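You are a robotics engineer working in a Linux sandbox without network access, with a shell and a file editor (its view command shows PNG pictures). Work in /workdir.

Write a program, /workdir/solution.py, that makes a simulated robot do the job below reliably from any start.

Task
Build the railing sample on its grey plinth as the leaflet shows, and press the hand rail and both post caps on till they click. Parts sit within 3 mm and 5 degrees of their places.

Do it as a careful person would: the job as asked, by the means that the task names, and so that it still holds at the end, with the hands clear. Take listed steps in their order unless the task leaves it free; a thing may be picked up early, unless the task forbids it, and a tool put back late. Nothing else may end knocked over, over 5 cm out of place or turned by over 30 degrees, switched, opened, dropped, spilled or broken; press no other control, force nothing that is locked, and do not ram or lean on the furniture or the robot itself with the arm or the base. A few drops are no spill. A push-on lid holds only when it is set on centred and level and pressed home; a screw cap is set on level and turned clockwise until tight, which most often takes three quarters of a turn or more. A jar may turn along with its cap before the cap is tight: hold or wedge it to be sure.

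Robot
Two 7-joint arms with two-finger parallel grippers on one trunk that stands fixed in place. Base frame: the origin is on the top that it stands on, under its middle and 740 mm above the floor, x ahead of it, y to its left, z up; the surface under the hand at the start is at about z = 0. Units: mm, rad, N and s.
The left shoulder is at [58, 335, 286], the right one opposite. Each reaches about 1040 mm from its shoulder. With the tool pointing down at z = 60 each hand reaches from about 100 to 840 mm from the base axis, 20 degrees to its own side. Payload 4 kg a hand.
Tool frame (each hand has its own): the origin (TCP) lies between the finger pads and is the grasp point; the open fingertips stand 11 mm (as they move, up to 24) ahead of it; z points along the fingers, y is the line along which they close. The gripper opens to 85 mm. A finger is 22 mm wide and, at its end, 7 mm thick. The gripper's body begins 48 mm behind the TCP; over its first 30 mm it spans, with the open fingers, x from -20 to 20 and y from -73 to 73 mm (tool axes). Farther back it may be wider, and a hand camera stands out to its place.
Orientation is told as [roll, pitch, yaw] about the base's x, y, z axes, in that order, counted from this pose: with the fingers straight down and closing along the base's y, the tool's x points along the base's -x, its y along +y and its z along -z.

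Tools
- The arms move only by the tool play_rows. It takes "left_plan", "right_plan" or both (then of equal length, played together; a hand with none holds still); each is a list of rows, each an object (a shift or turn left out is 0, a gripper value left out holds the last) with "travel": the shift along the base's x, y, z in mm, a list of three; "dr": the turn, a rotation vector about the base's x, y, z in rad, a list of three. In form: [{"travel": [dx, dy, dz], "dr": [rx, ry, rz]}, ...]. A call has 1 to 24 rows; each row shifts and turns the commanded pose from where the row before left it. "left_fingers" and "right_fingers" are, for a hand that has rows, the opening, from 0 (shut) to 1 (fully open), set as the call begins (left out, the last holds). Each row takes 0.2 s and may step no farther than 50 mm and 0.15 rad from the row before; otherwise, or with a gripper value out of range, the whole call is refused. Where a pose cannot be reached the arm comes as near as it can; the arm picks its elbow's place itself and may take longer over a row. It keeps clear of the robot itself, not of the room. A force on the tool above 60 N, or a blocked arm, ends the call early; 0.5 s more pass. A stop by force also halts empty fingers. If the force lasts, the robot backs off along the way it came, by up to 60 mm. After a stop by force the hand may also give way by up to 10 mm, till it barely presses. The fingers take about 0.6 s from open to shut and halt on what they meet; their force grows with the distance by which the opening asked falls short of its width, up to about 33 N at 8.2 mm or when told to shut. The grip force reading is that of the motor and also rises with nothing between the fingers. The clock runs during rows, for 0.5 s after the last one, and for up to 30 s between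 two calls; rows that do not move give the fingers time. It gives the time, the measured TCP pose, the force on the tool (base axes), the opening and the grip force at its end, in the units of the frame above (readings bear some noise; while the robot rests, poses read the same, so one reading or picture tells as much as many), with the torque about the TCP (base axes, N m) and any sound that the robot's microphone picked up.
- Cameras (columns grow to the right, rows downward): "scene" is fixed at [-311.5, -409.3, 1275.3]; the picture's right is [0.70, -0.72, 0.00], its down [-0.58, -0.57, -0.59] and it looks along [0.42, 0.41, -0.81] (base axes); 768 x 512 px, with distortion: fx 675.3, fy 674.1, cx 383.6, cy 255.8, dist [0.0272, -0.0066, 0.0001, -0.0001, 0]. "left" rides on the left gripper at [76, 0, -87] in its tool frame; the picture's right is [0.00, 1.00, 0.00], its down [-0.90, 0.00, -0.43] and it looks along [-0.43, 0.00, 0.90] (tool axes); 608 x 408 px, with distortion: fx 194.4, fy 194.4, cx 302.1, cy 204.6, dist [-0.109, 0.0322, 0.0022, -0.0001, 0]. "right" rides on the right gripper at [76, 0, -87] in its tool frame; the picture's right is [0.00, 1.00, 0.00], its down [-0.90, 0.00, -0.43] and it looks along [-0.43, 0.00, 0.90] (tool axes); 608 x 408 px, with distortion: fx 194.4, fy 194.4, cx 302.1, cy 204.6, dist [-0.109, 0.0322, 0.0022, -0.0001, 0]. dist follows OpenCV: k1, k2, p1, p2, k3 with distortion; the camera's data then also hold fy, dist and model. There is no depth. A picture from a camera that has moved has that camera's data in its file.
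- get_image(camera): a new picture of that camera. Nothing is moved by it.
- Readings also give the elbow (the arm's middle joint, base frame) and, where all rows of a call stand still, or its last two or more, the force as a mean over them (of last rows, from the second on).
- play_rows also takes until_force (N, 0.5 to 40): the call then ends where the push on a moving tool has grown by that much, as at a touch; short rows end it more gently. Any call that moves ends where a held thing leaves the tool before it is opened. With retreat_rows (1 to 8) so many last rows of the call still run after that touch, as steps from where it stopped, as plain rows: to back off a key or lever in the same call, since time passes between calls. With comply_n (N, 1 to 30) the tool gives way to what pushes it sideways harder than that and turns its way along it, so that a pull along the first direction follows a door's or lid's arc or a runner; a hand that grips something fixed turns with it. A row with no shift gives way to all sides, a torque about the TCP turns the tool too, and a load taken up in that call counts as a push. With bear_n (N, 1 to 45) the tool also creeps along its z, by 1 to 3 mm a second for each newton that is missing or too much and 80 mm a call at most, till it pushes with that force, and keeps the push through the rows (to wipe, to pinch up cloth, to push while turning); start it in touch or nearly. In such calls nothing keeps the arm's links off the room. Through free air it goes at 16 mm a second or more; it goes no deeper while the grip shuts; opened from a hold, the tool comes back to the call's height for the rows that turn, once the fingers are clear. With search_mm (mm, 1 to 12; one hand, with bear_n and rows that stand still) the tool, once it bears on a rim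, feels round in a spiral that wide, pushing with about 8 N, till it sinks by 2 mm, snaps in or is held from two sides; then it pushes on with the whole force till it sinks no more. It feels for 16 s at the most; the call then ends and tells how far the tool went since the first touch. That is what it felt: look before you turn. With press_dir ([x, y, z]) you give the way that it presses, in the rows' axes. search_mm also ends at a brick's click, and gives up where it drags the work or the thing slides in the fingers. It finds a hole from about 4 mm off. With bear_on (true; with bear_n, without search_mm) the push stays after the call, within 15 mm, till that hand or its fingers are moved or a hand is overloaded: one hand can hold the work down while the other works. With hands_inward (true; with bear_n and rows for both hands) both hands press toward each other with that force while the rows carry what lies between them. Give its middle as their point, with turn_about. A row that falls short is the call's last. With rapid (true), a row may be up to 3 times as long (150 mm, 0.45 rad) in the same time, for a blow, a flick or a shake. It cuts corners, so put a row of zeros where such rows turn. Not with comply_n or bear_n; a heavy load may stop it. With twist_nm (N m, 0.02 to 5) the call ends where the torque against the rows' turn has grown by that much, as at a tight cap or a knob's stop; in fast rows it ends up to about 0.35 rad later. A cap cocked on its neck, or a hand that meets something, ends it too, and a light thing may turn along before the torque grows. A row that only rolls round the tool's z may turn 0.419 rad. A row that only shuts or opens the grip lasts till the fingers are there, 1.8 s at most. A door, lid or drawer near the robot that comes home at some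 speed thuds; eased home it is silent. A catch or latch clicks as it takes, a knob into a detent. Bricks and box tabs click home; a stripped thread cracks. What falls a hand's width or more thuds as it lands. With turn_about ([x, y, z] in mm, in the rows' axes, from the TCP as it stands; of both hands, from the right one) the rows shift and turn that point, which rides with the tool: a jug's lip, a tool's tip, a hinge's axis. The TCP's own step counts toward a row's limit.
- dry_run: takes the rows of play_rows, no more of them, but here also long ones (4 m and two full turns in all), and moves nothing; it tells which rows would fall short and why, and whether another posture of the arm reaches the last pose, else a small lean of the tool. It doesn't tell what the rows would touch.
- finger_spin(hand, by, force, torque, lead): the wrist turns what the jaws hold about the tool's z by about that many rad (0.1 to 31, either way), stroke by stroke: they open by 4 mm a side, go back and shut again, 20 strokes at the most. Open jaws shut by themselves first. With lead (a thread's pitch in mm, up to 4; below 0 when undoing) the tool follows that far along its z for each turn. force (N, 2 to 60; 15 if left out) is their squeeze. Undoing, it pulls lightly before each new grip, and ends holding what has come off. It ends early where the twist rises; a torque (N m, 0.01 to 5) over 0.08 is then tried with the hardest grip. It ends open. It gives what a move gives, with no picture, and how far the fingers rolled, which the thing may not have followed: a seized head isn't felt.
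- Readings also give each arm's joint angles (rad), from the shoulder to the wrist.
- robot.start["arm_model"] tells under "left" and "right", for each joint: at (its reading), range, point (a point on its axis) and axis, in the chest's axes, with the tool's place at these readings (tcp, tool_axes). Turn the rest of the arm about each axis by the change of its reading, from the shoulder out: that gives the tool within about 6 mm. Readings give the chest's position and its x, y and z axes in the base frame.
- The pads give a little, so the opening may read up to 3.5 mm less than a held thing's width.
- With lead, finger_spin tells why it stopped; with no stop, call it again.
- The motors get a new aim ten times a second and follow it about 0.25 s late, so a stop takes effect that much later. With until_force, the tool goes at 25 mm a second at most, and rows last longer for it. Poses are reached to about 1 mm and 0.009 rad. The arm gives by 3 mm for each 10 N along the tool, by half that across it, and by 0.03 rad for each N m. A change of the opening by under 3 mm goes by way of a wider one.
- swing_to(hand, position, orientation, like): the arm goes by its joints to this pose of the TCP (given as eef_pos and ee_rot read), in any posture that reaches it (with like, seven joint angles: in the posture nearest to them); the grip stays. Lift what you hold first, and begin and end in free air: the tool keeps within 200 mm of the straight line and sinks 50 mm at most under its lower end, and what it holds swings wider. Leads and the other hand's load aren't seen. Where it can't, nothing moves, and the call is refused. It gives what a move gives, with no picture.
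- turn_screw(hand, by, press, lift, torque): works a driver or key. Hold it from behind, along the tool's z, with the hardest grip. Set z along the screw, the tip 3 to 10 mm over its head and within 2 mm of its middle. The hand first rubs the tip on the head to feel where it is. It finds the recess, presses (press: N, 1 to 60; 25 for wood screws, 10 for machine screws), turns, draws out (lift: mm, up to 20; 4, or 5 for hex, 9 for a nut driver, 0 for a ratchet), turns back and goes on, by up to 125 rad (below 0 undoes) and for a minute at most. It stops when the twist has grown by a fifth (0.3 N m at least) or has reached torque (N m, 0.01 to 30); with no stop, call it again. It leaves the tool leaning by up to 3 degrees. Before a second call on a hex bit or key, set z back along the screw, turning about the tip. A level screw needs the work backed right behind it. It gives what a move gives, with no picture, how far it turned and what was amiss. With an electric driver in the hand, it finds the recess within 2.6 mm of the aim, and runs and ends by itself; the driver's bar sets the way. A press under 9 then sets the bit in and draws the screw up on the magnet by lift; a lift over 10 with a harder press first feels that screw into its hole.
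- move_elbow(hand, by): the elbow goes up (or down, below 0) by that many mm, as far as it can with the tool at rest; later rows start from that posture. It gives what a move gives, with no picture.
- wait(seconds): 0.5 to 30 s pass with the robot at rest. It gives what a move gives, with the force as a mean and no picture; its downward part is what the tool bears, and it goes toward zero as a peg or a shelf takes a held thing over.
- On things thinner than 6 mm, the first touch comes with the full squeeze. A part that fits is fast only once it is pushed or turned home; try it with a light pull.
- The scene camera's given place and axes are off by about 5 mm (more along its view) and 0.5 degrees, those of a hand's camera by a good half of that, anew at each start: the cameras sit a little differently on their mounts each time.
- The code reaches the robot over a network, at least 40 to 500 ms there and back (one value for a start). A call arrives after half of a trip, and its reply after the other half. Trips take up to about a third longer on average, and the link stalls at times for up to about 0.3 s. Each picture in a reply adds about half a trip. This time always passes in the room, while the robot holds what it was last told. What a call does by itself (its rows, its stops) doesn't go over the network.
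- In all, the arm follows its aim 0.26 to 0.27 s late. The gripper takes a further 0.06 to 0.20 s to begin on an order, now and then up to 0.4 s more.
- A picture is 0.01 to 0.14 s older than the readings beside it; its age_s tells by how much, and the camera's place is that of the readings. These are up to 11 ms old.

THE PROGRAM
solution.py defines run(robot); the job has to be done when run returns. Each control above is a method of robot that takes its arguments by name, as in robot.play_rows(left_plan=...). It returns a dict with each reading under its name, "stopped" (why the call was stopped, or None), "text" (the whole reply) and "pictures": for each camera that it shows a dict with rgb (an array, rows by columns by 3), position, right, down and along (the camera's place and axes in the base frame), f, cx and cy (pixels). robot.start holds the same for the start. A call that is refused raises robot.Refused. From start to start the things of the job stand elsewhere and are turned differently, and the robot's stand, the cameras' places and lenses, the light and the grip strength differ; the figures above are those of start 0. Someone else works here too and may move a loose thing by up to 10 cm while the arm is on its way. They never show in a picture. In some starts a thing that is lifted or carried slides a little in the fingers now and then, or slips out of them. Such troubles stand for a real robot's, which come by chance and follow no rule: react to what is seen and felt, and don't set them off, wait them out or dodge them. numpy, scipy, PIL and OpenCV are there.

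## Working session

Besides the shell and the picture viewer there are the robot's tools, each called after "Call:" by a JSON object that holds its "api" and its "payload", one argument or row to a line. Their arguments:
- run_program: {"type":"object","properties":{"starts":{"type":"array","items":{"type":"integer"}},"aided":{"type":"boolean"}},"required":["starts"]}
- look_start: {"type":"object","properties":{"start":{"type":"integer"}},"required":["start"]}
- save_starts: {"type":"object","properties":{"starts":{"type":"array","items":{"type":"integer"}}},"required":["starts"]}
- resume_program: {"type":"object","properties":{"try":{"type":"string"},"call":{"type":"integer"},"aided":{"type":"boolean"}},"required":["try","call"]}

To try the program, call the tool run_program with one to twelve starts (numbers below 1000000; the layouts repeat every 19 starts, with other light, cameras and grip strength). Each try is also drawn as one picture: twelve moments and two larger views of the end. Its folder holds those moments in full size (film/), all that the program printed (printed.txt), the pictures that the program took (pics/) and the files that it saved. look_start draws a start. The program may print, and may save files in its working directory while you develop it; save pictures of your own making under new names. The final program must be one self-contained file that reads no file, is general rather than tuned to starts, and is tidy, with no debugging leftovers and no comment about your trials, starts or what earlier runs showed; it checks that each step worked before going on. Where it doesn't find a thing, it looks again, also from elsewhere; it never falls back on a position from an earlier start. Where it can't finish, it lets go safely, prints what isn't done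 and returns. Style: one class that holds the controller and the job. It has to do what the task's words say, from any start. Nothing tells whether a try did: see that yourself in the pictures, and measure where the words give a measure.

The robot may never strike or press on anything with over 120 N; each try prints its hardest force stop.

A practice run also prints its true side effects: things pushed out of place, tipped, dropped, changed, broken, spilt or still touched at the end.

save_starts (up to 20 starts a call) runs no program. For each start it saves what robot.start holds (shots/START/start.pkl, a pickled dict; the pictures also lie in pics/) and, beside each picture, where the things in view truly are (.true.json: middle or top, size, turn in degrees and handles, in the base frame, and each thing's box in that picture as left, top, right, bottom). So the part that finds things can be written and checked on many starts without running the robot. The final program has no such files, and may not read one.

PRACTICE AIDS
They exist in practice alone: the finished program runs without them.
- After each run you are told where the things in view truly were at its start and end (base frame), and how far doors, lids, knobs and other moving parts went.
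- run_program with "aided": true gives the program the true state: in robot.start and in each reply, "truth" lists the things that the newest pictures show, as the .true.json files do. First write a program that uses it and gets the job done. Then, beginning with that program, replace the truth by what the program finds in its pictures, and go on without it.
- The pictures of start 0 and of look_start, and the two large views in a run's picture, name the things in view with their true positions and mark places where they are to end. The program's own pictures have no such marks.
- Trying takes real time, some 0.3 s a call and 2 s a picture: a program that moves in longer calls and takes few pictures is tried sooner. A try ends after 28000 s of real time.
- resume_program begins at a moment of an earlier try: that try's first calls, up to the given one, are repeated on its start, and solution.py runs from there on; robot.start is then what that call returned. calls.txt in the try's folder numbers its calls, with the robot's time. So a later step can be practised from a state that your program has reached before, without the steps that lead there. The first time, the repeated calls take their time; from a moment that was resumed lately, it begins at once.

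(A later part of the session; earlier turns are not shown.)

```bash
cd /workdir; cat src/i_handle.py
```

```text
    # ------------------------------------------------------------------------ picking up

    def pick_up(self, plan):
        """Look at the part from over it, grip it and lift it off."""
        hand, thing, grasp, width = plan.hand, plan.thing, plan.grasp, HOLDS[plan.thing.kind][0]
        thing.pose, tool = plan.frame, plan.pick.tools[-1]
        self.fingers(hand, plan.pick.opening)
        tips = heights_of(placed(finger_boxes(plan.pick.opening), tool))[0]
        clear = min(heights_of(boxes_of([thing]))[1] - tips, 45) + 8
        self.approach(hand, raised(tool, clear + (70 if "rail" in thing.kind else 6)))
        racked = thing.kind == "baluster" and thing.pose[2, 2] > 0.9
        found = self.fit(thing, self.snap(hand), (4, 4, 0.01, 1e-4, 1e-4, 1e-4) if racked else ON_TABLE,
                         self.others(thing))
        if found is None:
            self.lose(thing)
            self.mirages.append(thing.pose)
            raise Trouble(f"the {thing.kind} is not where it was")
        thing.pose = found
        if distance(found, plan.frame) > 12:
            raise Trouble(f"the {thing.kind} has been moved")
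        tool = self.grip_frame(thing) @ grasp
        self.settle(hand, raised(tool, clear))
        if (self.slide(hand, tool, step=4, until_force=5) or self.force(hand) > 4
                or abs(self.fingers(hand, 0) - width) > 2.5):
            self.lose(thing)
            self.fingers(hand, plan.pick.opening)
            raise Trouble(f"the fingers did not get round the {thing.kind}")
        in_hand, axes = inverse(self.tool(hand)) @ thing.pose, inverse(grasp)[:3, :3]
        axes = turn((0, Rotation.from_matrix(in_hand[:3, :3] @ axes.T).as_rotvec()[1], 0)) @ axes
        self.held, self.in_hand, self.clicked = thing, pose(in_hand[:3, 3] * (1, 0, 1), axes), False
        view, tool = self.snap(hand), self.tool(hand)
        seen = self.fit(thing, view, (1, 0.5, 1, 0.01, 0.02, 0.01), self.others(thing), tool[:3, :3], (3, 2, 2))
        self.gripped = self.in_hand
        self.misread = np.eye(4) if seen is None else inverse(tool) @ seen @ inverse(self.in_hand)
        self.marks = landmarks(view, self.as_seen(), self.others(thing))
        if self.slide(hand, raised(self.aim[hand], 14), step=4, until_force=15):
            raise Trouble(f"the {thing.kind} cannot be lifted")

    def as_seen(self):
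        """The held part where the camera should see it."""
        return changed(self.held, pose=self.tool(self.hand) @ self.misread @ self.in_hand)

    def seen_slid(self, view, swivelled):
        """The held part's pose in the view, if it has slid straight down, or also swivelled between the pads."""
        tool, thing = self.tool(self.hand), self.as_seen()
        drops = np.arange(-3, headroom(thing.kind), 3)
        slides, doubt, axes = [(0, drop, 0) for drop in drops], (0.3, 0.3, 4, 0.003, 0.003, 0.003), np.eye(3)
        if swivelled:
            slides = [(side, drop, 0) for side in (-6, 0, 6) for drop in drops[1::3]]
            slides += [(0, drop, angle) for angle in (-0.3, -0.2, -0.1, 0.1, 0.2, 0.3) for drop in drops[1::2]]
            doubt, axes = (4, 0.5, 4, 0.01, 0.08, 0.01), tool[:3, :3]
        starts = [raised(tool @ pose((side, 0, 0), turn((0, angle, 0))) @ self.misread @ self.gripped, -drop)
                  for side, drop, angle in slides]
        return self.fit(thing, view, doubt, self.others(self.held), axes, starts=starts)

    def check_hold(self, view):
        """Allow for what the held part has slid in the fingers: tell whether it has, or None if it does not show."""
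        if self.marks and still_there(view, self.marks) > 0.68:
            return False
        tool, others, best = self.tool(self.hand), self.others(self.held), self.as_seen()
        old, slid = evidence(best, [view], others), None
        for found in (self.seen_slid(view, swivelled) for swivelled in (False, True)):
            if found is not None:
                new, slid = evidence(changed(best, pose=found), [view], others), bool(slid)
                if new.support > old.support + 0.1 and new.support * new.seen > 1.05 * old.support * old.seen:
                    best.pose, old, slid = found, new, True
        if slid:
            self.in_hand, self.marks = inverse(tool @ self.misread) @ best.pose, landmarks(view, best, others)
            self.held.pose = tool @ self.in_hand
        return slid

    def hold_is_poor(self):
        """Whether the held part has slid halfway out of the fingers, or hangs askew in them."""
        thing, gripped = self.held, self.tool(self.hand) @ self.gripped
        drop = gripped[2, 3] - thing.pose[2, 3]
        skew = apply(raised(gripped, -drop), thing.shape.points) - apply(thing.pose, thing.shape.points)
        overlap = heights_of(thing.shape.boxes)[1] - HOLDS[thing.kind][1]
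        return drop > overlap / 2 or np.linalg.norm(skew, axis=1).max() > 8

    def trust_hold(self, view):
        """Tell whether the part has slid a little in the fingers; one that has slid far is to be gripped anew."""
        slid = self.check_hold(view)
        if (slid is None or self.hold_is_poor()) and self.regrips < 2:
            self.regrips += 1
            raise Trouble(f"the {self.held.kind} has slid in the fingers")
        return slid

    def drag(self, plan):
        """Draw a part into the open, where the fingers can get round it."""
        hand, thing, (_, start, end) = plan.hand, plan.thing, plan.leg.tools
        self.failed.append(end)
        self.park(other_hand(hand), plan.room)
        self.fingers(hand, 0)
        self.approach(hand, raised(start, 24))
        self.lose(thing, nudged(thing.pose, (end - start)[:3, 3]))
        if self.slide(hand, start, step=2, until_force=4):
            self.slide(hand, raised(self.tool(hand), -2))
        self.slide(hand, nudged(self.aim[hand], (end - start)[:3, 3]), step=4, until_force=15)

    # ------------------------------------------------------------------------ setting on

    def take_aim(self, seat, thorough):
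        """Look at the held part and at what it is to be set on."""
        view, host = self.snap(self.hand), seat.host
        self.trust_hold(view)
        if self.follow_build(view, thorough):
            view = self.snap(self.hand)
            self.trust_hold(view)
        if host.kind != "plinth":
            found = self.fit(host, view, (1, 1, 0.1, 0.002, 0.002, 0.01), self.others(host), reaches=(3, 2, 2))
            host.pose = host.pose if found is None else found
        seat.pose = host.pose @ seat.offset

    def shift_part(self, goal, step, force):
        """Move the held part towards a pose; tell whether it met that much resistance."""
        return self.slide(self.hand, goal @ inverse(self.in_hand), step, until_force=force)

    def feel_down(self, seat, height):
        """Lower the held part slowly till it bears: a rail more gently, lest a touch at its end swivel it."""
        return self.shift_part(over_seat(seat, height), *((0.7, 2) if "rail" in self.held.kind else (1.7, 5)))

    def height_over(self, seat):
        return self.held.pose[2, 3] - seat.pose[2, 3]

    def lower(self, seat):
        """Bring the held part down till it bears, slowly wherever it has to enter."""
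        first, last = seat.entries[0] - 8, seat.entries[-1] + 5
        if self.height_over(seat) > first > last and self.feel_down(seat, first):
            return
        if self.height_over(seat) > last + 3 and self.shift_part(over_seat(seat, last), 5, 5):
            return
        self.feel_down(seat, -6)

    def probe(self, seat):
        """Try round about the place where the held part is blocked; tell whether it has found its way on."""
        blocked, aimed = self.height_over(seat), seat.pose
        ring = [(1, 0), (-1, 0), (0, 1), (0, -1), (0.7, 0.7), (-0.7, -0.7), (0.7, -0.7), (-0.7, 0.7)]
        for radius, (x, y) in itertools.product((1.3, 2.6), ring):
            seat.pose = aimed @ pose((radius * x, radius * y, 0))
            self.shift_part(over_seat(seat, blocked + 2.5), 1.5, 4)
            self.feel_down(seat, blocked - 6)
            if self.clicked or self.height_over(seat) < blocked - 2.5:
                return True
        seat.pose = aimed
        return False

    def press_home(self, seat):
        """Push the held part home: lightly, or harder and harder till it clicks; tell whether it is home."""
        snaps = self.held.kind in SNAPPING
        for force in (12, 18, 25) if snaps else (10,):
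            self.shift_part(over_seat(seat, -force / 2 - 6), 1.5, force)
            if self.clicked:
                break
        return self.clicked or not snaps

    def insert(self, seat):
        """Set the held part on from just over its seat, and push it home; tell whether it got there."""
        self.settle(self.hand, over_seat(seat, seat.entries[0] + 6) @ inverse(self.in_hand))
        for _ in range(5):
            self.lower(seat)
            if self.clicked or self.height_over(seat) < (4.5 if self.held.kind in SNAPPING else 2.5):
                return self.press_home(seat)
            if not (self.trust_hold(self.snap(self.hand)) or self.probe(seat)):
                break
        return self.clicked

    def turn_in(self, seat, height, yaw):
        """Turn a rail that hangs askew between the posts into line, shifted lengthwise if one of its ends catches."""
        aimed = seat.pose
        for shift in (0, 1.5, -1.5, 3, -3):
            seat.pose = aimed @ pose((shift, 0, 0))
            self.settle(self.hand, over_seat(seat, height, yaw) @ inverse(self.in_hand))
            if not self.shift_part(over_seat(seat, height), 4, 4):
                return True
            self.shift_part(over_seat(seat, height, yaw), 4, 8)
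        return False

    def back_out(self, seat, way):
        """Take the held part back along its way in, from its present height on."""
        for step in itertools.dropwhile(lambda step: step[0] < self.height_over(seat) + 3, way[::-1]):
            self.shift_part(over_seat(seat, *step), 5, 8)

    def work_in(self, seat, way):
        """Take the held part from over its seat along its way in; back out if it does not get home."""
        try:
            if len(way) > 1 and self.height_over(seat) > way[1][0] + 20:
                self.shift_part(over_seat(seat, *way[1]), 6, 4)
            for thorough in (False, True):
                self.take_aim(seat, thorough)
                if (len(way) == 1 or self.turn_in(seat, *way[1])) and self.insert(seat):
                    return
                blocked = self.height_over(seat)
                self.back_out(seat, way[1:] or way)
            for skirt in self.all_of("skirt") if self.held.kind == "sleeve" and blocked < 25 else ():
                skirt.built &= distance(skirt.pose, seat.pose) > 20  # it is in the way, and has to be set anew
            raise Trouble(f"the {self.held.kind} does not go on")
        except Trouble:
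            if self.held is not None:
                self.back_out(seat, way)
            raise

    def let_go(self, plan, doubt):
        """Open the fingers, draw back, and see where the part has stayed."""
        thing, self.held = self.held, None
        self.fingers(plan.hand, plan.put.opening)
        self.withdraw(plan.hand, 60)
        thing.pose, others = plan.seat.pose, self.others(thing)
        view = self.sight(thing, others, 45 if thing.kind == "skirt" else 12, self.snap(plan.hand))
        found = self.fit(thing, view, doubt, others)
        if found is None:
            self.lose(thing)
            raise Trouble(f"the {thing.kind} did not stay where it was set")
        thing.pose = found
        return view

    def set_on(self, plan):
        """Carry the held part to its seat, set it on, let go, and see that it sits right."""
        thing, seat = self.held, plan.seat
        if math.dist(middle_of(thing)[:2], seat.pose[:2, 3]) < 10:
            self.shift_part(over_seat(seat, *plan.way[-1]), 5, 8)
        else:
            self.bring(over_seat(seat, *plan.way[0]))
        self.work_in(seat, plan.way)
        view = self.let_go(plan, (3, 3, 3, 0.03, 0.03, 0.05))
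        self.follow_build(view)
        home = seat.host.pose @ seat.offset
        off = inverse(home) @ thing.pose
        if not self.clicked and (off[2, 3] > 3.5 or math.hypot(*off[:2, 3]) > 5 or off[2, 2] < math.cos(0.075)):
            raise Trouble(f"the {thing.kind} does not sit right")
        thing.pose, thing.built, self.clicked, self.regrips = home, True, False, 0

    def set_down(self, plan):
        """Carry the held part to a spare place, lower it till it bears, and let go."""
        try:
            self.bring(over_seat(plan.seat, *plan.way[0]))
        except Trouble:
            self.bad_spots.append(plan.seat.pose[:2, 3])
            raise
        if self.check_hold(self.snap(plan.hand)):
            self.shift_part(over_seat(plan.seat, *plan.way[0]), 4, 5)
        self.shift_part(over_seat(plan.seat, -20), 2.5, 5)
        self.let_go(plan, ON_TABLE)

    # ------------------------------------------------------------------------ the job

    def open_seats(self, kind):
        """The seats for this kind of part that are ready and still empty."""
        seats = [final_seat(kind, host, pose((x, 0, z), yaw=yaw), entries)
                 for part, host_kind, places, entries in STEPS if part == kind for x, z, yaw in places
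                 for host in self.all_of(host_kind) if host.built or host_kind == "plinth"]
        return [seat for seat in seats
                if not any(thing.built and distance(thing.pose, seat.pose) < 12 for thing in self.all_of(kind))]

    def seat_of(self, thing):
        """The open seat in or on which a part lies, if any."""
        upright = max((thing.pose @ change)[2, 2] for change in symmetries(thing.kind))
        for seat in self.open_seats(thing.kind):
            offset = middle_of(thing) - middle_of(changed(thing, pose=seat.pose))
            if math.hypot(*offset[:2]) < 7 and -4 < offset[2] < seat.entries[0] + 18 and upright > 0.8:
                return seat
        return None

    def carry(self, plan):
        """Do one plan, and remember the tool's pose at which it went wrong, if it does."""
        leg = plan.pick
        try:
            self.park(other_hand(plan.hand), plan.room)
            self.pick_up(plan)
            leg = plan.put
            (self.set_on if plan.seat.host else self.set_down)(plan)
        except Trouble:
            self.failed.append(leg.tools[-1])
            raise

    def put_down(self):
        """Set the held part, if there is one, down on a free place."""
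        if self.held is not None:
            plan = self.plan_put_down()
            if plan is None:
                raise Trouble(f"there is no room to put the {self.held.kind} down")
            self.set_down(plan)

    def recover(self):
        """Get the hand empty and clear, and find out how things stand."""
        self.put_down()
        self.withdraw(self.hand, 45)
        if self.doubtful:
            self.look_again()

    def add_part(self, kind):
        """Set one part of this kind on, or bring it to where it can be taken from; one on the plinth comes first."""
        things, seats = [thing for thing in self.all_of(kind) if not thing.built], self.open_seats(kind)
        if not things:
            self.doubtful = self.doubtful or [seats[0].pose[:2, 3]]
            raise Trouble(f"no {kind} is to be found")
        things = [thing for thing in things if clearance(boxes_of([thing]), boxes_of(self.built())) < 10][:1] or things
        seat = self.seat_of(things[0])
        if seat and self.clicked:
            things[0].pose, things[0].built, self.clicked = seat.pose, True, False
        elif plan := (self.plan(things, [seat] if seat else seats) or self.plan_clearing(things[0])
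                      or self.plan_stopover(things, seats)):
            self.carry(plan)
        elif plan := self.plan_drag(things[0]):
            self.drag(plan)
            raise Trouble(f"the {kind} had to be drawn into the open")
        else:
            self.mirages.append(things[0].pose)
            self.lose(things[0])
            raise Trouble(f"no grasp suits the {kind}")

    def build(self):
        """Look the table over and go through the leaflet's steps; after a mishap, recover and try again."""
        troubles, kind, unsettled = collections.Counter(), "plinth", False
        while kind:
            try:
                if kind == "plinth":
                    self.survey()
                elif unsettled:
                    self.recover()
                else:
                    self.add_part(kind)
                kind, unsettled = next((part for part, *_ in STEPS if self.open_seats(part)), None), False
            except (Trouble, self.robot.Refused) as trouble:
                troubles[kind] += 1
                unsettled = True
                if troubles[kind] > (2 if kind == "plinth" else 12 + 2 * KIT[kind][0]):
                    raise
                print(f"Trying again: {trouble}.")

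    def stand_clear(self):
        """Let go of what is still held, on a support, and take both hands away from the work."""
        hand = self.hand
        with contextlib.suppress(Trouble, self.robot.Refused):
            self.put_down()
        if self.held is not None:
            width, self.held = HOLDS[self.held.kind][0], None
            self.slide(hand, raised(self.tool(hand), 20 - self.tool(hand)[2, 3]), step=5, until_force=4)
            self.fingers(hand, width + 10)
        with contextlib.suppress(Trouble, self.robot.Refused):
            self.withdraw(hand, 30)
            self.park(hand)

    def do_job(self):
        try:
            self.build()
        except (Trouble, self.robot.Refused) as trouble:
            print(f"Giving up: {trouble}.")
        finally:
            self.stand_clear()
        placed_kinds = [thing.kind for thing in self.things if thing.built]
        undone = [f"{KIT[kind][0] - placed_kinds.count(kind)} x {kind}" for kind, *_ in STEPS
                  if placed_kinds.count(kind) < KIT[kind][0]]
        print("Not set on: " + ", ".join(undone) + "." if undone else "The railing is built.")


def run(robot):
    RailingBuilder(robot).do_job()
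```

```bash
cd /workdir; cat src/h_plan.py; cat t46.py t47.py t48.py
```

```text
    # ------------------------------------------------------------------------ choosing hand and grasp

    def postures(self, hand, tools):
        """The joint angles at these tool poses, or None if the arm cannot go through them in one posture."""
        chain = []
        for tool in tools:
            chain.append(arm_angles(self.shoulder[hand], tool))
            if chain[-1] is None or np.abs(chain[-1] - chain[-2:][0]).max() > 1.2:
                return None
        return chain

    def leg(self, hand, tools):
        """The tool's poses down to a grasp or a seat, with their cost; None if the arm cannot reach them."""
        chain = self.postures(hand, tools + [raised(tools[-1], 60)])
        if chain is None:
            return None
        crowding = max(0, 300 - math.dist(tools[-1][:2, 3], self.shoulder[other_hand(hand)][:2])) / 30
        failures = sum(distance(tools[-1], tool) < 15 and np.linalg.norm(turn_between(tools[-1], tool)) < 0.15
                       for tool in self.failed)
        return SimpleNamespace(tools=tools, chain=chain, cost=max(map(strain, chain)) + crowding + 3 * failures,
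                               opening=None, squeeze=None)

    def finger_room(self, hand, leg, thing):
        """The widest opening with which the hand can pass along a leg, and the cost of the squeeze."""
        obstacles, width = self.obstacles(hand, but=[thing], other_arm=False), HOLDS[thing.kind][0]
        for path in (leg.tools[-1:], poses_between(leg.tools + [raised(leg.tools[-1], 60)], 12)):
            chain = self.postures(hand, path)
            if chain is None or self.gap(hand, chain, hand_boxes(width + 1), obstacles) < 2:
                return None, math.inf
        for slack, cost in ((8, 0), (5, 0.5), (3.5, 1.5), (2.5, 3)):
            boxes = hand_boxes(width + 2 * slack)
            if self.gap(hand, chain, boxes, obstacles) > 2:
                return width + 2 * slack, cost + 6 * (self.hover(hand, path[-1], boxes, obstacles) is None)
        return None, math.inf

    def grip_frame(self, thing):
        """The pose for which a part is gripped: its own, but level for a skirt that hangs askew round its post."""
        seat = thing.kind == "skirt" and self.seat_of(thing)
        if not seat:
            return thing.pose
        level = min((seat.pose @ change for change in symmetries("skirt")),
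                    key=lambda at: np.linalg.norm(turn_between(at, thing.pose)))
        return nudged(level, middle_of(thing) - middle_of(changed(thing, pose=level)))

    def options(self, hand, things, seats):
        """All the ways in which this hand can reach one of the things, and then one of the seats."""
        legs = {}
        for thing in things:
            twins = [changed(thing, pose=thing.pose @ change) for change in symmetries(thing.kind)]
            frames = [self.grip_frame(twin) for twin in twins]
            for cost, grasp in grasps_of(thing.kind, max(frame[2, 2] for frame in frames) > 0.9):
                picks = []
                for twin, frame in zip(twins, frames):
                    tool = frame @ grasp
                    if tool[2, 2] < -0.3 and abs(tool[2, 1]) < (0.3 if thing.kind == "baluster" else 0.55):
                        key = (tool.round(2) + 0.0).tobytes()
                        if key not in legs:
                            legs[key] = self.leg(hand, [raised(tool, 40), tool])
                        picks += [(twin.pose, legs[key])] if legs[key] else []
                for n, (seat, way) in enumerate((seat, way) for seat in seats for way in seat.ways if picks):
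                    key = (n, grasp.tobytes())
                    if key not in legs:
                        legs[key] = self.leg(hand, [over_seat(seat, *step) @ grasp for step in way + [(0, 0)]])
                    put = legs[key]
                    for frame, pick in picks if put else ():
                        swings = np.abs(np.diff([self.angles(hand), pick.chain[0], put.chain[0]], axis=0)).max(1).sum()
                        yield SimpleNamespace(hand=hand, thing=thing, frame=frame, grasp=grasp, pick=pick, put=put,
                                              seat=seat, way=way, cost=cost + pick.cost + put.cost + 0.3 * swings
                                              + 0.5 * self.parked[hand])

    def plan(self, things, seats):
        """The best choice of part, seat, hand and grasp, or None if there is none."""
        options = [option for hand in HANDS for option in self.options(hand, things, seats)]
        best, lowest = None, math.inf
        for option in sorted(options, key=lambda option: option.cost):
            hand, cost = option.hand, option.cost
            if cost >= lowest:
                break
            for leg in (option.pick, option.put):
                if cost < lowest and leg.squeeze is None:
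                    leg.opening, leg.squeeze = self.finger_room(hand, leg, option.thing)
                cost += leg.squeeze or 0
            if cost < lowest:
                option.room = self.room_for(hand, option.pick.chain + option.put.chain)
                if option.room is not None:
                    best, lowest = option, cost
        return best

    def room_for(self, hand, chain):
        """The room that an arm needs for these postures, or None if the other arm cannot keep out of it."""
        room = grown(np.vstack([arm_and_hand(self.shoulder[hand], angles) for angles in chain]), 20)
        return None if self.parking(other_hand(hand), room) is None else room

    def standing(self, thing):
        """All that stands on the table besides this thing."""
        return np.vstack([self.room[1:], self.clutter, MAST[:3], *self.base.values(), boxes_of(self.others(thing))])

    def spare_seats(self, thing, rests, near, gap=25):
        """Free places to put a part down in one of these ways, nearest first: for each, its seats in all turns."""
        boxes = self.standing(thing)
        spots = np.mgrid[150:self.far_x - 80:60, -500:self.far_y - 100:60].reshape(2, -1).T
        for rest in rests:
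            yaws = np.arange(0, 2 * math.pi / (min(thing.shape.turns, 8) if rest[2, 2] > 0.5 else 1), math.pi / 4)
            found = 0
            for spot in sorted(spots, key=lambda spot: math.dist(spot, near)):
                places = [pose((*spot, 0), yaw=yaw) @ rest for yaw in yaws if found < 12]
                places = [place for place in places if clearance(placed(thing.shape.boxes, place), boxes, gap) == gap]
                if places:
                    found += 1
                    yield [spare_seat(thing.kind, place) for place in places]

    def plan_stopover(self, things, seats):
        """A plan to put a part down where, and how, one of the hands can take it on to its seat."""
        for thing in things:
            here = thing.pose
            rests = [np.eye(4)] + [rest for rest in fallen_poses(thing.kind) if rest[2, 2] > here[2, 2] + 0.5]
            for spares in self.spare_seats(thing, rests, (here[:2, 3] + seats[0].pose[:2, 3]) / 2):
                useful = []
                for spare in spares:
                    thing.pose = spare.pose
                    useful += [spare] if spare.pose[2, 2] < 0.5 or self.plan([thing], seats) else []
                thing.pose = here
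                plan = self.plan([thing], [spare for spare in useful if not self.has_failed(spare.pose)])
                if plan:
                    return plan
        return None

    def can_grip(self, thing, without=None):
        """Whether a hand can get round a part where it is, or could if another were not there."""
        everything, self.things = self.things, self.others(without)
        plan, self.things = self.plan([thing], [spare_seat(thing.kind, thing.pose)]), everything
        return plan is not None

    def plan_clearing(self, thing):
        """A plan to move a loose part aside that keeps the hands from this one, or None."""
        if self.can_grip(thing):
            return None
        blockers = [other for other in self.others(thing, *self.built(), *self.all_of("baluster"))
                    if other.kind in HOLDS and distance(other.pose, thing.pose) < 250 and self.can_grip(thing, other)]
        for other, gap in itertools.product(blockers, (110, 60)):
            for spares in self.spare_seats(other, [np.eye(4)], other.pose[:2, 3], gap):
                if plan := self.plan([other], [spare for spare in spares if not self.has_failed(spare.pose)]):
                    return plan
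        return None

    def plan_put_down(self):
        """A plan to put the held part down, turned as little as may be."""
        hand, thing, grasp = self.hand, self.held, inverse(self.in_hand)
        changes = symmetries(thing.kind)
        rests = sorted([np.eye(4)] + fallen_poses(thing.kind),
                       key=lambda rest: -max((rest @ change)[2, :3] @ thing.pose[2, :3] for change in changes))
        for spares in self.spare_seats(thing, rests, thing.pose[:2, 3]):
            seats = [changed(spare, pose=spare.pose @ change) for spare in spares for change in changes
                     if not self.has_failed(spare.pose)]
            for seat in sorted(seats, key=lambda seat: np.linalg.norm(turn_between(thing.pose, seat.pose)))[:8]:
                put = self.leg(hand, [over_seat(seat, *step) @ grasp for step in seat.ways[0] + [(10, 0)]])
                if put:
                    put.opening, _ = self.finger_room(hand, put, thing)
                if put and put.opening:
                    return SimpleNamespace(hand=hand, seat=seat, way=seat.ways[0], put=put)
        return None

    def has_failed(self, place):
        return any(math.dist(place[:2, 3], spot) < 30 for spot in self.bad_spots)

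    def plan_drag(self, thing):
        """A plan to draw a part to where it can be gripped, or at least into the open; or None."""
        boxes, around, here, ways = boxes_of([thing]), self.standing(thing), thing.pose, []
        around = around[corners_of(around)[..., 2].max(1) > heights_of(boxes)[0] + 3]
        for bearing, length in itertools.product(np.arange(12) * math.pi / 6, (50, 100)):
            shift = turn(UP * bearing)[:, 0] * length
            gaps = [clearance(placed(boxes, pose(shift * share)), around, 60) for share in np.linspace(0, 1, 12)]
            if min(gaps) > min(gaps[0], 3) - 1.5 and here[0, 3] + shift[0] > min(here[0, 3] - 1, 40):
                thing.pose = nudged(here, shift)
                ways.append((100 * (not self.can_grip(thing)) + length / 2 - gaps[-1], shift))
        thing.pose = here
        for _, shift in sorted(ways, key=lambda way: way[0]):
            for _, hand, leg in sorted(self.drags(thing, shift), key=lambda option: option[0]):
                chain = self.postures(hand, poses_between(leg.tools + [raised(leg.tools[-1], 60)], 12))
                if chain and self.gap(hand, chain, hand_boxes(0), self.obstacles(hand, [thing], other_arm=False)) > 2:
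                    room = self.room_for(hand, leg.chain)
                    if room is not None:
                        return SimpleNamespace(hand=hand, thing=thing, leg=leg, room=room)
        return None

    def drags(self, thing, shift):
        """The ways to shift a part with the shut fingertips in it, or on it behind its middle, as (cost, hand, leg)."""
        leads = (0, 16) if thing.kind == "skirt" else (-HOLDS[thing.kind][0] / 4,)
        low = np.r_[middle_of(thing)[:2], max(5, heights_of(boxes_of([thing]))[1] - 14)]
        for hand, yaw, pitch, lead in itertools.product(HANDS, np.arange(8) * math.pi / 4,
                                                        (0, 0.3, -0.3, 0.6, -0.6, 0.8, -0.8), leads):
            axes = turn(UP * yaw) @ turn((0, pitch, 0)) @ DOWN_AXES
            tool = pose(low + lead * unit(shift) - axes @ (-11 * np.sign(axes[2, 0]), 0, finger_reach(0)), axes)
            if leg := self.leg(hand, [raised(tool, 40), tool, nudged(tool, shift)]):
                yield leg.cost + 4 * abs(pitch) + lead / 8, hand, leg

    def hover(self, hand, tool, carried, obstacles):
        """The nearest pose over this one, or else aslant from it, from which hand and load can swing away; or None."""
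        slants = [unit(turn(UP * k * math.pi / 4) @ (1, 0, rise)) for rise in (1.5, 0.4) for k in range(8)]
        for way in [UP] + slants:
            gaps = []
            for length in range(0, 260, 20):
                above = nudged(tool, way * length)
                chain = self.postures(hand, [tool, above])
                gaps.append(self.gap(hand, chain[1:], carried, obstacles) if chain else -math.inf)
                if gaps[-1] > MARGIN:
                    return above
                if not chain or gaps[-1] < min(2, gaps[0] - 3):
                    break
        return None

    def free_over(self, hand, tool):
        """The pose from which the hand, as it is now, comes down to this one; the same, if there is none better."""
        above = self.hover(hand, tool, self.carried(hand), self.obstacles(hand))
        return tool if above is None else above

    def approach(self, hand, tool):
        """Swing to a free pose over this one, and come down to it on a straight line."""
        above = self.free_over(hand, tool)
        angles = arm_angles(self.shoulder[hand], above)
        if angles is None:
            raise Trouble("the place is out of reach")
        self.travel(hand, angles)
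        if above[2, 3] > tool[2, 3]:
            self.settle(hand, tool)

    def bring(self, goal):
        """Carry the held part to a pose: level, slowly and low if there is such a way, else by swings."""
        hand, thing, grasp = self.hand, self.held, inverse(self.in_hand)
        carried, obstacles = self.carried(hand), self.obstacles(hand)
        there, track = arm_angles(self.shoulder[hand], goal @ grasp), None
        spin = turn_between(thing.pose, goal)
        if there is not None and math.dist(thing.pose[2, :3], goal[2, :3]) < 0.1:
            roll = (there - self.angles(hand)) @ [1, 0, 0, 0, 0, 0, -1]
            track = low_track(thing.kind, self.aim[hand] @ self.in_hand, goal, roll + wrap(spin[2] - roll),
                              placed(carried, grasp), np.vstack([obstacles, grown(self.base[hand], 12)]),
                              lambda at: arm_angles(self.shoulder[hand], at @ grasp))
        chain = track and self.postures(hand, poses_between([at @ grasp for at in track[1:-1]], 15))
        if not (chain and self.gap(hand, chain, carried, obstacles) > 4
                and self.follow(hand, [at @ grasp for at in track[1:]])):
            self.withdraw(hand, 15)
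            self.approach(hand, goal @ grasp)

    def withdraw(self, hand, rise):
        """Go straight up by that much, and on till the hand and its load are in free air."""
        up = raised(self.tool(hand), np.clip(CEILING - self.tool(hand)[2, 3], 1, rise))
        free = self.free_over(hand, up)
        for goal in [up, free] if math.dist(up[:2, 3], free[:2, 3]) > 1 else [free]:
            if self.slide(hand, goal, step=12):
                raise Trouble(f"the {hand} hand was stopped on its way up")
from dv import *
def data(n):
    d=pickle.load(open(glob.glob(f'runs/02[67]_start{n}/data.pkl')[0],'rb'))
    for v in d['survey']+[c[3] for c in d['close']]: v.image=v.image.astype(np.float32)
    d['things']=[new_thing(k,p) for k,p in d['things']]
    return d
def crop(v,p,r=60,sc=3,things=()):
    px=project(v,np.array([p]))[0][0].astype(int); im=draw(v,things,sc) if things else cv2.resize(v.image[:,:,::-1].clip(0,255).astype(np.uint8),None,fx=sc,fy=sc,interpolation=cv2.INTER_CUBIC)
    im=np.pad(im,((r*sc,r*sc),(r*sc,r*sc),(0,0))); x,y=np.clip(px,0,[607,407])*sc
    return im[y:y+2*r*sc,x:x+2*r*sc]
if __name__=='__main__':
    d=data(69); s=[t for t in d['things'] if t.kind=='sleeve'][0]; others=[t for t in d['things'] if t is not s]
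    V=sorted(d['survey'],key=lambda v:distance(v.camera,s.pose))
    br=changed(sleeve_shape(tube=False),boxes=s.shape.boxes)
    for q in range(4):
        t=changed(s,shape=br,pose=s.pose@pose(yaw=q*math.pi/2)); e=evidence(t,V,others); print(q,vars(e),[round(evidence(t,[v],others).seen,1) for v in V[:6]])
    ims=[crop(v,apply(s.pose,UP*100),55,2) for v in V[:6]+[c[3] for c in d['close'] if c[1]=='sleeve']]
    cv2.imwrite('v/m.png',np.vstack([np.hstack(ims[:5]),np.hstack((ims[5:]+ims)[:5])]))
from t46 import *
for n in (69,67,76,77,78,79,80,81):
    d=data(n)
    for s in [t for t in d['things'] if t.kind=='sleeve']:
        others=[t for t in d['things'] if t is not s]
        br=changed(sleeve_shape(tube=False),boxes=s.shape.boxes)
        def sc(V,at):
            E=[evidence(changed(s,shape=br,pose=at@pose(yaw=q*math.pi/2)),V,others) for q in range(4)]
            return np.array([(e.presence-0.4)*e.seen for e in E]).round(1)
        out=[sc(d['survey'],s.pose)]
        for c in d['close']:
            if c[1]=='sleeve' and distance(c[2],s.pose)<1:
                t=changed(s); refine([t],[c[3]],others); out+=[c[0],sc([c[3]],t.pose)]
        print(n,*out)
from t46 import *
ims=[]
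for n in (67,76,80):
    d=data(n); s=[t for t in d['things'] if t.kind=='hand rail'][0]
    row=[draw(c[3],[s],1)[:,150:460] for c in d['close'] if c[1]=='hand rail']
    if len(row)==3: ims.append(np.hstack(row))
cv2.imwrite('v/m.png',np.vstack(ims))
```

```bash
cd /workdir; cat src/e_arm.py src/f_motion.py
```

```text
# ---------------------------------------------------------------------------- the robot's shape and reach

UPPER_ARM, FOREARM, WRIST = 420.8, 314.4, 309.5
JOINT_SIGNS = {"left": np.array([-1, 1, 1, 1, 1, 1, 1]), "right": np.array([1, 1, -1, 1, -1, 1, -1])}
FLANGE = np.diag([-1.0, -1.0, 1.0])
HAND_BOXES = np.array([slab(-145, -78, 38, 45), slab(-120, -70, 21, 20, at=(79, 0)),
                       slab(-145, -95, 25, 15, at=(55, 0)), slab(-170, -128, 25, 48, at=(62, 0)),
                       slab(-124, -75, 12, 20, at=(-47, 0)),
                       slab(-220, -140, 42, 46), slab(-WRIST - 45, -220, 42, 46)])


def other_hand(hand):
    return HANDS[hand == "left"]


def hand_boxes(opening):
    return np.vstack([HAND_BOXES, finger_boxes(opening)])


def beam(a, b, radius):
    """A box round the line from a to b."""
    along = unit(np.subtract(b, a))
    across = unit(np.cross(along, UP + [0.001, 0, 0]))
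    axes = np.c_[across, np.cross(along, across), along]
    return np.r_[np.add(a, b) / 2, radius, radius, np.linalg.norm(np.subtract(b, a)) / 2, axes.ravel()]


def column(x, y, z0, z1, radius):
    """Three boxes that together fill an upright cylinder."""
    return np.vstack([placed([slab(z0, z1, radius * 0.93, radius * 0.54)], pose((x, y, 0), yaw=yaw))
                      for yaw in (0, math.pi / 3, -math.pi / 3)])


MAST = np.vstack([column(0, 0, 0, 100, 50), beam((0, 0, 110), (-165, -10, 745), 22),
                  slab(90, 125, 95, 26, at=(-18, 0)), slab(740, 950, 110, at=(-120, 0))])


def arm_angles(shoulder, tool):
    """The joint angles for a tool pose with the elbow at its highest, or None where there is no good posture."""
    x, y, z = tool[:3, 3] - WRIST * tool[:3, 2] - shoulder
    span = math.sqrt(x * x + y * y + z * z)
    if not 251 < span < 728 or math.hypot(x, y) < 120:
        return None
    heading = math.atan2(y, x)
    bend = math.acos((span ** 2 - UPPER_ARM ** 2 - FOREARM ** 2) / (2 * UPPER_ARM * FOREARM))
    lift = math.atan2(math.hypot(x, y), z) - math.atan2(FOREARM * math.sin(bend), UPPER_ARM + FOREARM * math.cos(bend))
    m = (turn((0, 0, heading)) @ turn((0, lift + bend, 0))).T @ tool[:3, :3] @ FLANGE
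    angles = np.array([heading, lift, 0, bend, math.atan2(m[1, 2], m[0, 2]), math.acos(min(1.0, max(-1.0, m[2, 2]))),
                       math.atan2(m[2, 1], -m[2, 0])])
    fine = abs(heading) < 2.9 and abs(angles[4]) < 2.4 and 0.1 < angles[5] < 1.95 and abs(angles[6]) < 2.9
    return angles if fine else None


def strain(angles):
    """How awkward a posture is: near a straight wrist, a straight elbow or a joint's limit."""
    return float(np.maximum([8 * (0.4 - angles[5]), 4 * (0.7 - angles[3]), 6 * (angles[3] - 2.35),
                             4 * (angles[5] - 1.75), abs(angles[4]) - 1.2, 2 * (abs(angles[6]) - 2.6)], 0).sum())


def upright_angles(shoulder, heading, radius, height, roll):
    """The joint angles with the fingers straight down at this bearing, distance and height."""
    place = (shoulder[0] + radius * math.cos(heading), shoulder[1] + radius * math.sin(heading), height)
    return arm_angles(shoulder, pose(place, turn(UP * (heading + math.pi - np.clip(roll, -2.8, 2.8))) @ DOWN_AXES))


def arm_frames(shoulder, angles):
    """The elbow, the wrist and the tool's pose at these joint angles."""
    axes, place, stops = np.eye(3), shoulder, []
    for i, angle in enumerate(angles):
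        axes = axes @ turn((0, angle, 0) if i % 2 else (0, 0, angle))
        if i % 2:
            place = place + axes[:, 2] * (UPPER_ARM, FOREARM, WRIST)[i // 2]
            stops.append(place)
    return stops[0], stops[1], pose(place, axes @ FLANGE)


def swing_path(shoulder, start, end):
    """The postures on a swing, and the tool's places in them."""
    postures = np.linspace(start, end, int(np.abs(end - start) @ [600, 650, 350, 450, 300, 310, 130] / 35) + 3)
    return postures, np.array([arm_frames(shoulder, angles)[2][:3, 3] for angles in postures])


def swing_stops(shoulder, start, end):
    """The ends of the pieces into which a swing has to be cut, for the tool to stray no farther than it may."""
    track, middle = swing_path(shoulder, start, end)[1], (start + end) / 2
    if np.linalg.norm(track - np.linspace(track[0], track[-1], len(track)), axis=1).max() < 170:
        return [end]
    return swing_stops(shoulder, start, middle) + swing_stops(shoulder, middle, end)


def arm_boxes(shoulder, angles):
    """The upper arm and the forearm, with room for the elbow to wander."""
    elbow, wrist, _ = arm_frames(shoulder, angles)
    return np.array([beam(shoulder + 0.2 * (elbow - shoulder), elbow + 0.1 * (elbow - shoulder), 58),
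                     beam(elbow, wrist + 0.12 * (wrist - elbow), 52)])


def arm_and_hand(shoulder, angles):
    return np.vstack([arm_boxes(shoulder, angles), placed(hand_boxes(OPEN), arm_frames(shoulder, angles)[2])])


def clearance(first, second, enough=30.0):
    """The smallest gap between two sets of boxes, below zero where they overlap, at most `enough`."""
    def extent(boxes):
        return np.einsum("nij,nj->ni", np.abs(boxes[:, 6:].reshape(-1, 3, 3)), boxes[:, 3:6])

    if not len(first) or not len(second):
        return enough
    near = (np.abs(first[:, None, :3] - second[:, :3]) < extent(first)[:, None] + extent(second) + enough).all(-1)
    if not near.any():
        return enough
    i, j = np.nonzero(near)
    a, b = first[i], second[j]
    axes_a, axes_b = a[:, 6:].reshape(-1, 3, 3), b[:, 6:].reshape(-1, 3, 3)
    rows_a, rows_b = axes_a.transpose(0, 2, 1), axes_b.transpose(0, 2, 1)
    crossed = np.cross(rows_a[:, :, None], rows_b[:, None]).reshape(-1, 9, 3)
    crossed = np.where(np.linalg.norm(crossed, axis=-1, keepdims=True) > 1e-3, unit(crossed), rows_a[:, :1])
    tests = np.concatenate([rows_a, rows_b, crossed], 1)
    gaps = (np.abs(tests @ (b - a)[:, :3, None]) - np.abs(tests @ axes_a) @ a[:, 3:6, None]
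            - np.abs(tests @ axes_b) @ b[:, 3:6, None])
    return min(enough, float(gaps.max(1).min()))


# ---------------------------------------------------------------------------- carrying a part low

def relief(boxes, corner, size, underside=False):
    """A map in cells of 5 mm: the highest top of the boxes over each cell, or their lowest underside."""
    out = np.full(size, np.inf if underside else 0, np.float32)
    corners = corners_of(boxes)
    levels = corners[..., 2].min(1) if underside else corners[..., 2].max(1)
    for k in np.argsort(-levels if underside else levels):
        hull = cv2.convexHull(np.round((corners[k, :, 1::-1] - corner[::-1]) / 5 * 16).astype(np.int32))
        cv2.fillConvexPoly(out, hull, float(levels[k]), shift=4)
    return out


def low_track(kind, start, goal, spin, load, obstacles, posture):
    """A part's poses from start to goal, as low as they can be, and over bare table where that is not far round.

    load holds the boxes of hand and part in the part's frame; posture gives the joint angles for a part's pose.
    """
    line = (goal - start)[:2, 3]
    steps, turns = max(1, round(np.linalg.norm(line) / 25)), math.ceil(abs(spin) / 0.25)
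    ahead, aside = line / steps, unit(line[::-1] * [1, -1]) * 25
    corner, span, gap = start[:2, 3] - 2000, 72, headroom(kind)
    tops = cv2.dilate(relief(obstacles[corners_of(obstacles)[..., 2].min(1) < 280], corner, (800, 800)),
                      cv2.getStructuringElement(cv2.MORPH_ELLIPSE, (5, 5)))

    @functools.cache
    def undersides(k):
        frames = [pose(axes=turn(UP * spin * share) @ start[:3, :3])
                  for share in np.clip((k + np.array([-0.5, 0, 0.5])) / max(turns, 1), 0, 1)]
        return [relief(np.vstack([placed(boxes, frame) for frame in frames]), np.full(2, -5 * span),
                       (2 * span + 1,) * 2, underside=True) for boxes in (load, grown(SHAPES[kind].boxes, 20))]

    @functools.cache
    def stop(i, j, k):
        place = start[:2, 3] + i * ahead + j * aside
        row, column = np.round((place - corner) / 5).astype(int)
        below = tops[row - span:row + span + 1, column - span:column + span + 1]
        hand, landing = undersides(k)
        at = pose((*place, (below - hand).max() + gap), turn(UP * spin * k / max(turns, 1)) @ start[:3, :3])
        return at, posture(at), 1 + at[2, 3] / 50 + 3 * (below[landing < np.inf].max() > 0)

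    queue, before, end = [(0.0, 0.0, (0, 0, 0), None)], {}, (steps, 0, turns)
    while queue and end not in before:
        _, spent, node, last = heapq.heappop(queue)
        at, angles, risk = stop(*node)
        if node in before or angles is None or (last and np.abs(angles - stop(*last)[1]).max() > 1):
            continue
        before[node] = last
        for move in itertools.product((-1, 0, 1), (-1, 0, 1), (0, 1)):
            i, j, k = onward = tuple(a + b for a, b in zip(node, move))
            if onward not in before and -4 <= i <= steps + 4 and abs(j) <= 8 and k <= turns:
                there, _, next_risk = stop(*onward)
                cost = spent + 25 * math.hypot(*move) * max(risk, next_risk) + abs(there[2, 3] - at[2, 3])
                heapq.heappush(queue, (cost + 32 * math.dist(onward, end), cost, onward, node))
    if end not in before:
        return None
    chain = [end]
    while before[chain[-1]]:
        chain.append(before[chain[-1]])
    track = [stop(*node)[0] for node in reversed(chain)]
    heights = ndimage.maximum_filter1d([at[2, 3] for at in track], 3)
    return [start] + [raised(at, height - at[2, 3]) for at, height in zip(track, heights)] + [goal]


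class RailingBuilder:
    """Drives the two arms, keeps track of the parts and builds the railing."""

    def __init__(self, robot):
        self.robot = robot
        self.state = dict(robot.start)
        chest = np.array(robot.start["chest position"])
        self.shoulder = {hand: np.r_[robot.start["arm_model"][hand]["point"][0][:2], 0] + chest for hand in HANDS}
        self.base = {hand: np.vstack([column(*self.shoulder[hand][:2], 0, 200, 50),
                                      column(*self.shoulder[hand][:2], 200, 340, 60)]) for hand in HANDS}
        self.aim = {hand: self.tool(hand) for hand in HANDS}
        self.opening = dict.fromkeys(HANDS, OPEN)
        self.parked = dict.fromkeys(HANDS, False)
        self.hand = "right"  # the hand that moved last
        self.held = None
        self.in_hand = self.gripped = None  # the held part's pose in the tool's frame: now, and when it was gripped
        self.misread = np.eye(4)  # how the camera's idea of that pose is off
        self.marks = None  # where the camera last saw the held part's edges
        self.clicked = False  # whether a click was heard since the last part was picked up
        self.searches = self.regrips = 0
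        self.mirages = []  # poses at which a closer look did not show what seemed to be there
        self.things = []
        self.doubtful = []  # spots round which the table has to be looked over again
        self.failed = []  # tool poses at which a grasp or a swing came to nothing
        self.bad_spots = []  # spare places that could not be got to
        pictures = robot.start["pictures"]
        self.white = {name: table_colour(picture["rgb"]) for name, picture in pictures.items()}
        self.mounts = {hand: np.eye(4) for hand in HANDS}
        self.camera_seat = inverse(self.tool("left")) @ camera_pose(pictures["left"])
        self.views = [self.view_of(name, picture) for name, picture in pictures.items()]
        self.far_x, self.far_y, self.room = measure_room(self.views)
        self.clutter = np.array([slab(0, 290, 2000)])

    # ------------------------------------------------------------------------ readings and plain moves

    def call(self, control, **arguments):
        """Use one of the robot's controls, take in its readings, and notice a click or a lost part."""
        reply = getattr(self.robot, control)(**arguments)
        self.state.update(reply)
        self.clicked |= any(sound in reply["text"].partition("heard:")[2] for sound in ("snap", "click"))
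        if self.held is not None:
            thing, before = self.held, self.held.pose
            thing.pose = self.tool(self.hand) @ self.in_hand
            if self.state[self.hand + "_width"] < HOLDS[thing.kind][0] - 6 or "left the tool" in reply["text"]:
                self.held, self.aim[self.hand] = None, self.tool(self.hand)
                self.fingers(self.hand, HOLDS[thing.kind][0] + 5)
                self.lose(thing, before if control == "swing_to" else None)
                raise Trouble(f"the {thing.kind} slipped out of the fingers")
        return reply

    def tool(self, hand):
        axes = Rotation.from_euler("xyz", self.state[hand + "_ee_rot"]).as_matrix() @ DOWN_AXES
        return pose(self.state[hand + "_eef_pos"], axes)

    def angles(self, hand):
        return np.array(self.state[hand + "_joint angles"]) * JOINT_SIGNS[hand]

    def force(self, hand):
        return float(np.linalg.norm(self.state[hand + "_contact_force"]))

    def move(self, hand, goal, control, /, **arguments):
        """Make a move and keep track of the commanded pose; tell why the move stopped early, if it did."""
        self.hand, self.parked[hand] = hand, False
        stopped = self.call(control, **arguments)["stopped"]
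        self.aim[hand] = self.tool(hand) if stopped or distance(goal, self.tool(hand)) > 4 else goal
        return stopped

    def slide(self, hand, goal, step=25.0, **guard):
        """Move the tool on a straight line."""
        shift, spin = goal[:3, 3] - self.aim[hand][:3, 3], turn_between(self.aim[hand], goal)
        count = min(24, int(max(np.linalg.norm(shift), np.linalg.norm(spin) * 200) / step) + 1)
        rows = [{"travel": (shift / count).tolist(), "dr": (spin / count).tolist()}] * count
        return self.move(hand, goal, "play_rows", **{hand + "_plan": rows}, **guard)

    def follow(self, hand, tools, **guard):
        """Move the tool gently through these poses, as far as they are in reach; tell whether all were."""
        tools = poses_between([self.aim[hand]] + tools, 15)
        for first in range(1, len(tools), 24):
            part = [self.aim[hand]] + tools[first:first + 24]
            rows = [{"travel": (b - a)[:3, 3].tolist(), "dr": turn_between(a, b).tolist()}
                    for a, b in zip(part, part[1:])]
            if len(rows) > 2 and "fall short" in self.robot.dry_run(**{hand + "_plan": rows})["text"]:
                return False
            if self.move(hand, part[-1], "play_rows", **{hand + "_plan": rows}, **guard):
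                self.doubtful.append(self.tool(hand)[:2, 3])
                raise Trouble(f"the {hand} arm was held up on its way")
            if self.aim[hand] is not part[-1]:
                return False
        return True

    def settle(self, hand, goal):
        """Move the tool to a pose in free air and take up what it falls short."""
        for _ in range(3):
            if not self.follow(hand, [goal], until_force=6):
                raise Trouble(f"the place is out of the {hand} arm's reach")
            here = self.tool(hand)
            if math.dist(goal[:2, 3], here[:2, 3]) < 0.8 and np.linalg.norm(turn_between(here, goal)) < 0.005:
                return
            self.aim[hand] = here

    def fingers(self, hand, opening):
        """Open or shut the fingers and tell how wide they end."""
        self.call("play_rows", **{hand + "_plan": [{}], hand + "_fingers": min(opening / OPEN, 1.0)})
        self.opening[hand] = max(opening, self.state[hand + "_width"])
        return self.state[hand + "_width"]

    def swing(self, hand, angles):
        tool = arm_frames(self.shoulder[hand], angles)[2]
        orientation = Rotation.from_matrix(tool[:3, :3] @ DOWN_AXES).as_euler("xyz")
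        if self.move(hand, tool, "swing_to", hand=hand, position=tool[:3, 3].tolist(),
                     orientation=orientation.tolist(), like=(angles * JOINT_SIGNS[hand]).tolist()):
            self.doubtful.append(self.tool(hand)[:2, 3])
            raise Trouble(f"the {hand} arm met something on its way")

    # ------------------------------------------------------------------------ keeping clear

    def others(self, *but):
        return [thing for thing in self.things if not any(thing is skipped for skipped in but)]

    def all_of(self, kind):
        return [thing for thing in self.things if thing.kind == kind]

    def robot_boxes(self, hand):
        return np.vstack([self.base[hand], arm_boxes(self.shoulder[hand], self.angles(hand)),
                          placed(hand_boxes(self.opening[hand]), self.tool(hand))])

    def obstacles(self, hand, but=(), other_arm=True):
        """All that stands round this arm, less the held part and the things given."""
        other = other_hand(hand)
        return np.vstack([self.room, self.clutter, MAST, self.robot_boxes(other) if other_arm else self.base[other],
                          boxes_of(self.others(self.held, *but))])

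    def carried(self, hand):
        """The boxes of the hand and of what it holds, in the tool's frame."""
        boxes = hand_boxes(self.opening[hand])
        if self.held is not None and hand == self.hand:
            return np.vstack([boxes, placed(self.held.shape.boxes, self.in_hand)])
        return boxes

    def gap(self, hand, postures, carried, obstacles):
        """The smallest gap of hand, load and arm to the obstacles over these postures."""
        shoulder = self.shoulder[hand]
        hands = np.vstack([placed(carried, arm_frames(shoulder, angles)[2]) for angles in postures])
        arms = np.vstack([arm_boxes(shoulder, angles) for angles in postures])
        return min(clearance(hands, np.vstack([obstacles, self.base[hand]])), clearance(arms, obstacles) + MARGIN)

    def swing_gap(self, hand, start, end, carried, obstacles):
        """The gap along a swing; none at all if the tool would dip on its way."""
        postures, track = swing_path(self.shoulder[hand], start, end)
        if track[:, 2].min() < min(track[0, 2], track[-1, 2]) - 40:
            return -math.inf
        return self.gap(hand, postures, carried, obstacles)

    def route(self, hand, goal, refused=()):
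        """The quickest free chain of swings to these joint angles, by way of raised and upright poses."""
        start, shoulder = self.angles(hand), self.shoulder[hand]
        carried, obstacles = self.carried(hand), self.obstacles(hand)
        gaps = [self.gap(hand, [start], carried, obstacles), max(3, self.gap(hand, [goal], carried, obstacles))]
        ends = [min(MARGIN, 0.7 * gap, gap - 1) for gap in gaps]
        nodes = [start, goal] + [arm_angles(shoulder, raised(arm_frames(shoulder, angles)[2], rise))
                                 for angles in (start, goal) for rise in (60, 130, 210, 300)]
        for share, radius, height in itertools.product((0, 0.33, 0.67, 1), (240, 400, 540), (280, 400)):
            between = start + share * (goal - start)
            for roll in {between[6], start[6], goal[6]}:
                nodes.append(upright_angles(shoulder, between[0], radius, height, roll))
        nodes = [node for node in nodes if node is not None]
        queue, chains = [(0.0, 0.0, 0, 0)], {}
        while queue and 1 not in chains:
            _, spent, node, last = heapq.heappop(queue)
            leg = np.array([nodes[last], nodes[node]])
            needed = min(ends[0] if last == 0 else MARGIN, ends[1] if node == 1 else MARGIN)
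            if node in chains or node and self.swing_gap(hand, *leg, carried, obstacles) < needed:
                continue
            stops = [leg[0]] + swing_stops(shoulder, *leg)
            if node and any(np.abs(piece - other).max() < 0.3 for piece in zip(stops, stops[1:]) for other in refused):
                continue
            chains[node] = chains[last] + stops[1:] if node else []
            for onward, angles in enumerate(nodes):
                cost = spent + np.abs(angles - nodes[node]).max() + 0.1 * np.abs(angles - nodes[node]).sum() + 0.5
                heapq.heappush(queue, (cost + np.abs(goal - angles).max() + 0.5 * (onward != 1), cost, onward, node))
        return chains.get(1, [])

    def travel(self, hand, goal):
        """Bring the arm to these joint angles through free air: by another way or from higher up, if need be."""
        refused = []
        for _ in range(6):
            route = self.route(hand, goal, refused)
            try:
                for angles in route:
                    self.swing(hand, angles)
            except self.robot.Refused:
                refused.append(np.array([self.angles(hand), angles]))
                continue
            if route:
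                return
            if self.tool(hand)[2, 3] > CEILING - 10:
                break
            self.withdraw(hand, 60)
        raise Trouble(f"the {hand} arm finds no free way")

    def parking(self, hand, keep_clear):
        """A raised posture out to the arm's own side, as far round as the wall and the other arm's work allow."""
        side = 1 if hand == "left" else -1
        obstacles = np.vstack([self.obstacles(hand, other_arm=False), keep_clear])
        for heading, (radius, height) in itertools.product(np.arange(1.3, -0.7, -0.1),
                                                           ((320, 400), (200, 450), (450, 400))):
            angles = upright_angles(self.shoulder[hand], side * heading, radius, height, self.angles(hand)[6])
            if self.gap(hand, [angles], self.carried(hand), obstacles) > 1.5 * MARGIN:
                return angles
        return None

    def park(self, hand, keep_clear=NO_BOXES):
        """Take an arm out of the other one's way."""
        if not self.parked[hand] or clearance(self.robot_boxes(hand)[6:], keep_clear) < MARGIN:
            angles = self.parking(hand, keep_clear)
            if angles is None:
                raise Trouble(f"the {hand} arm cannot make room")
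            self.travel(hand, angles)
            self.parked[hand] = True
```

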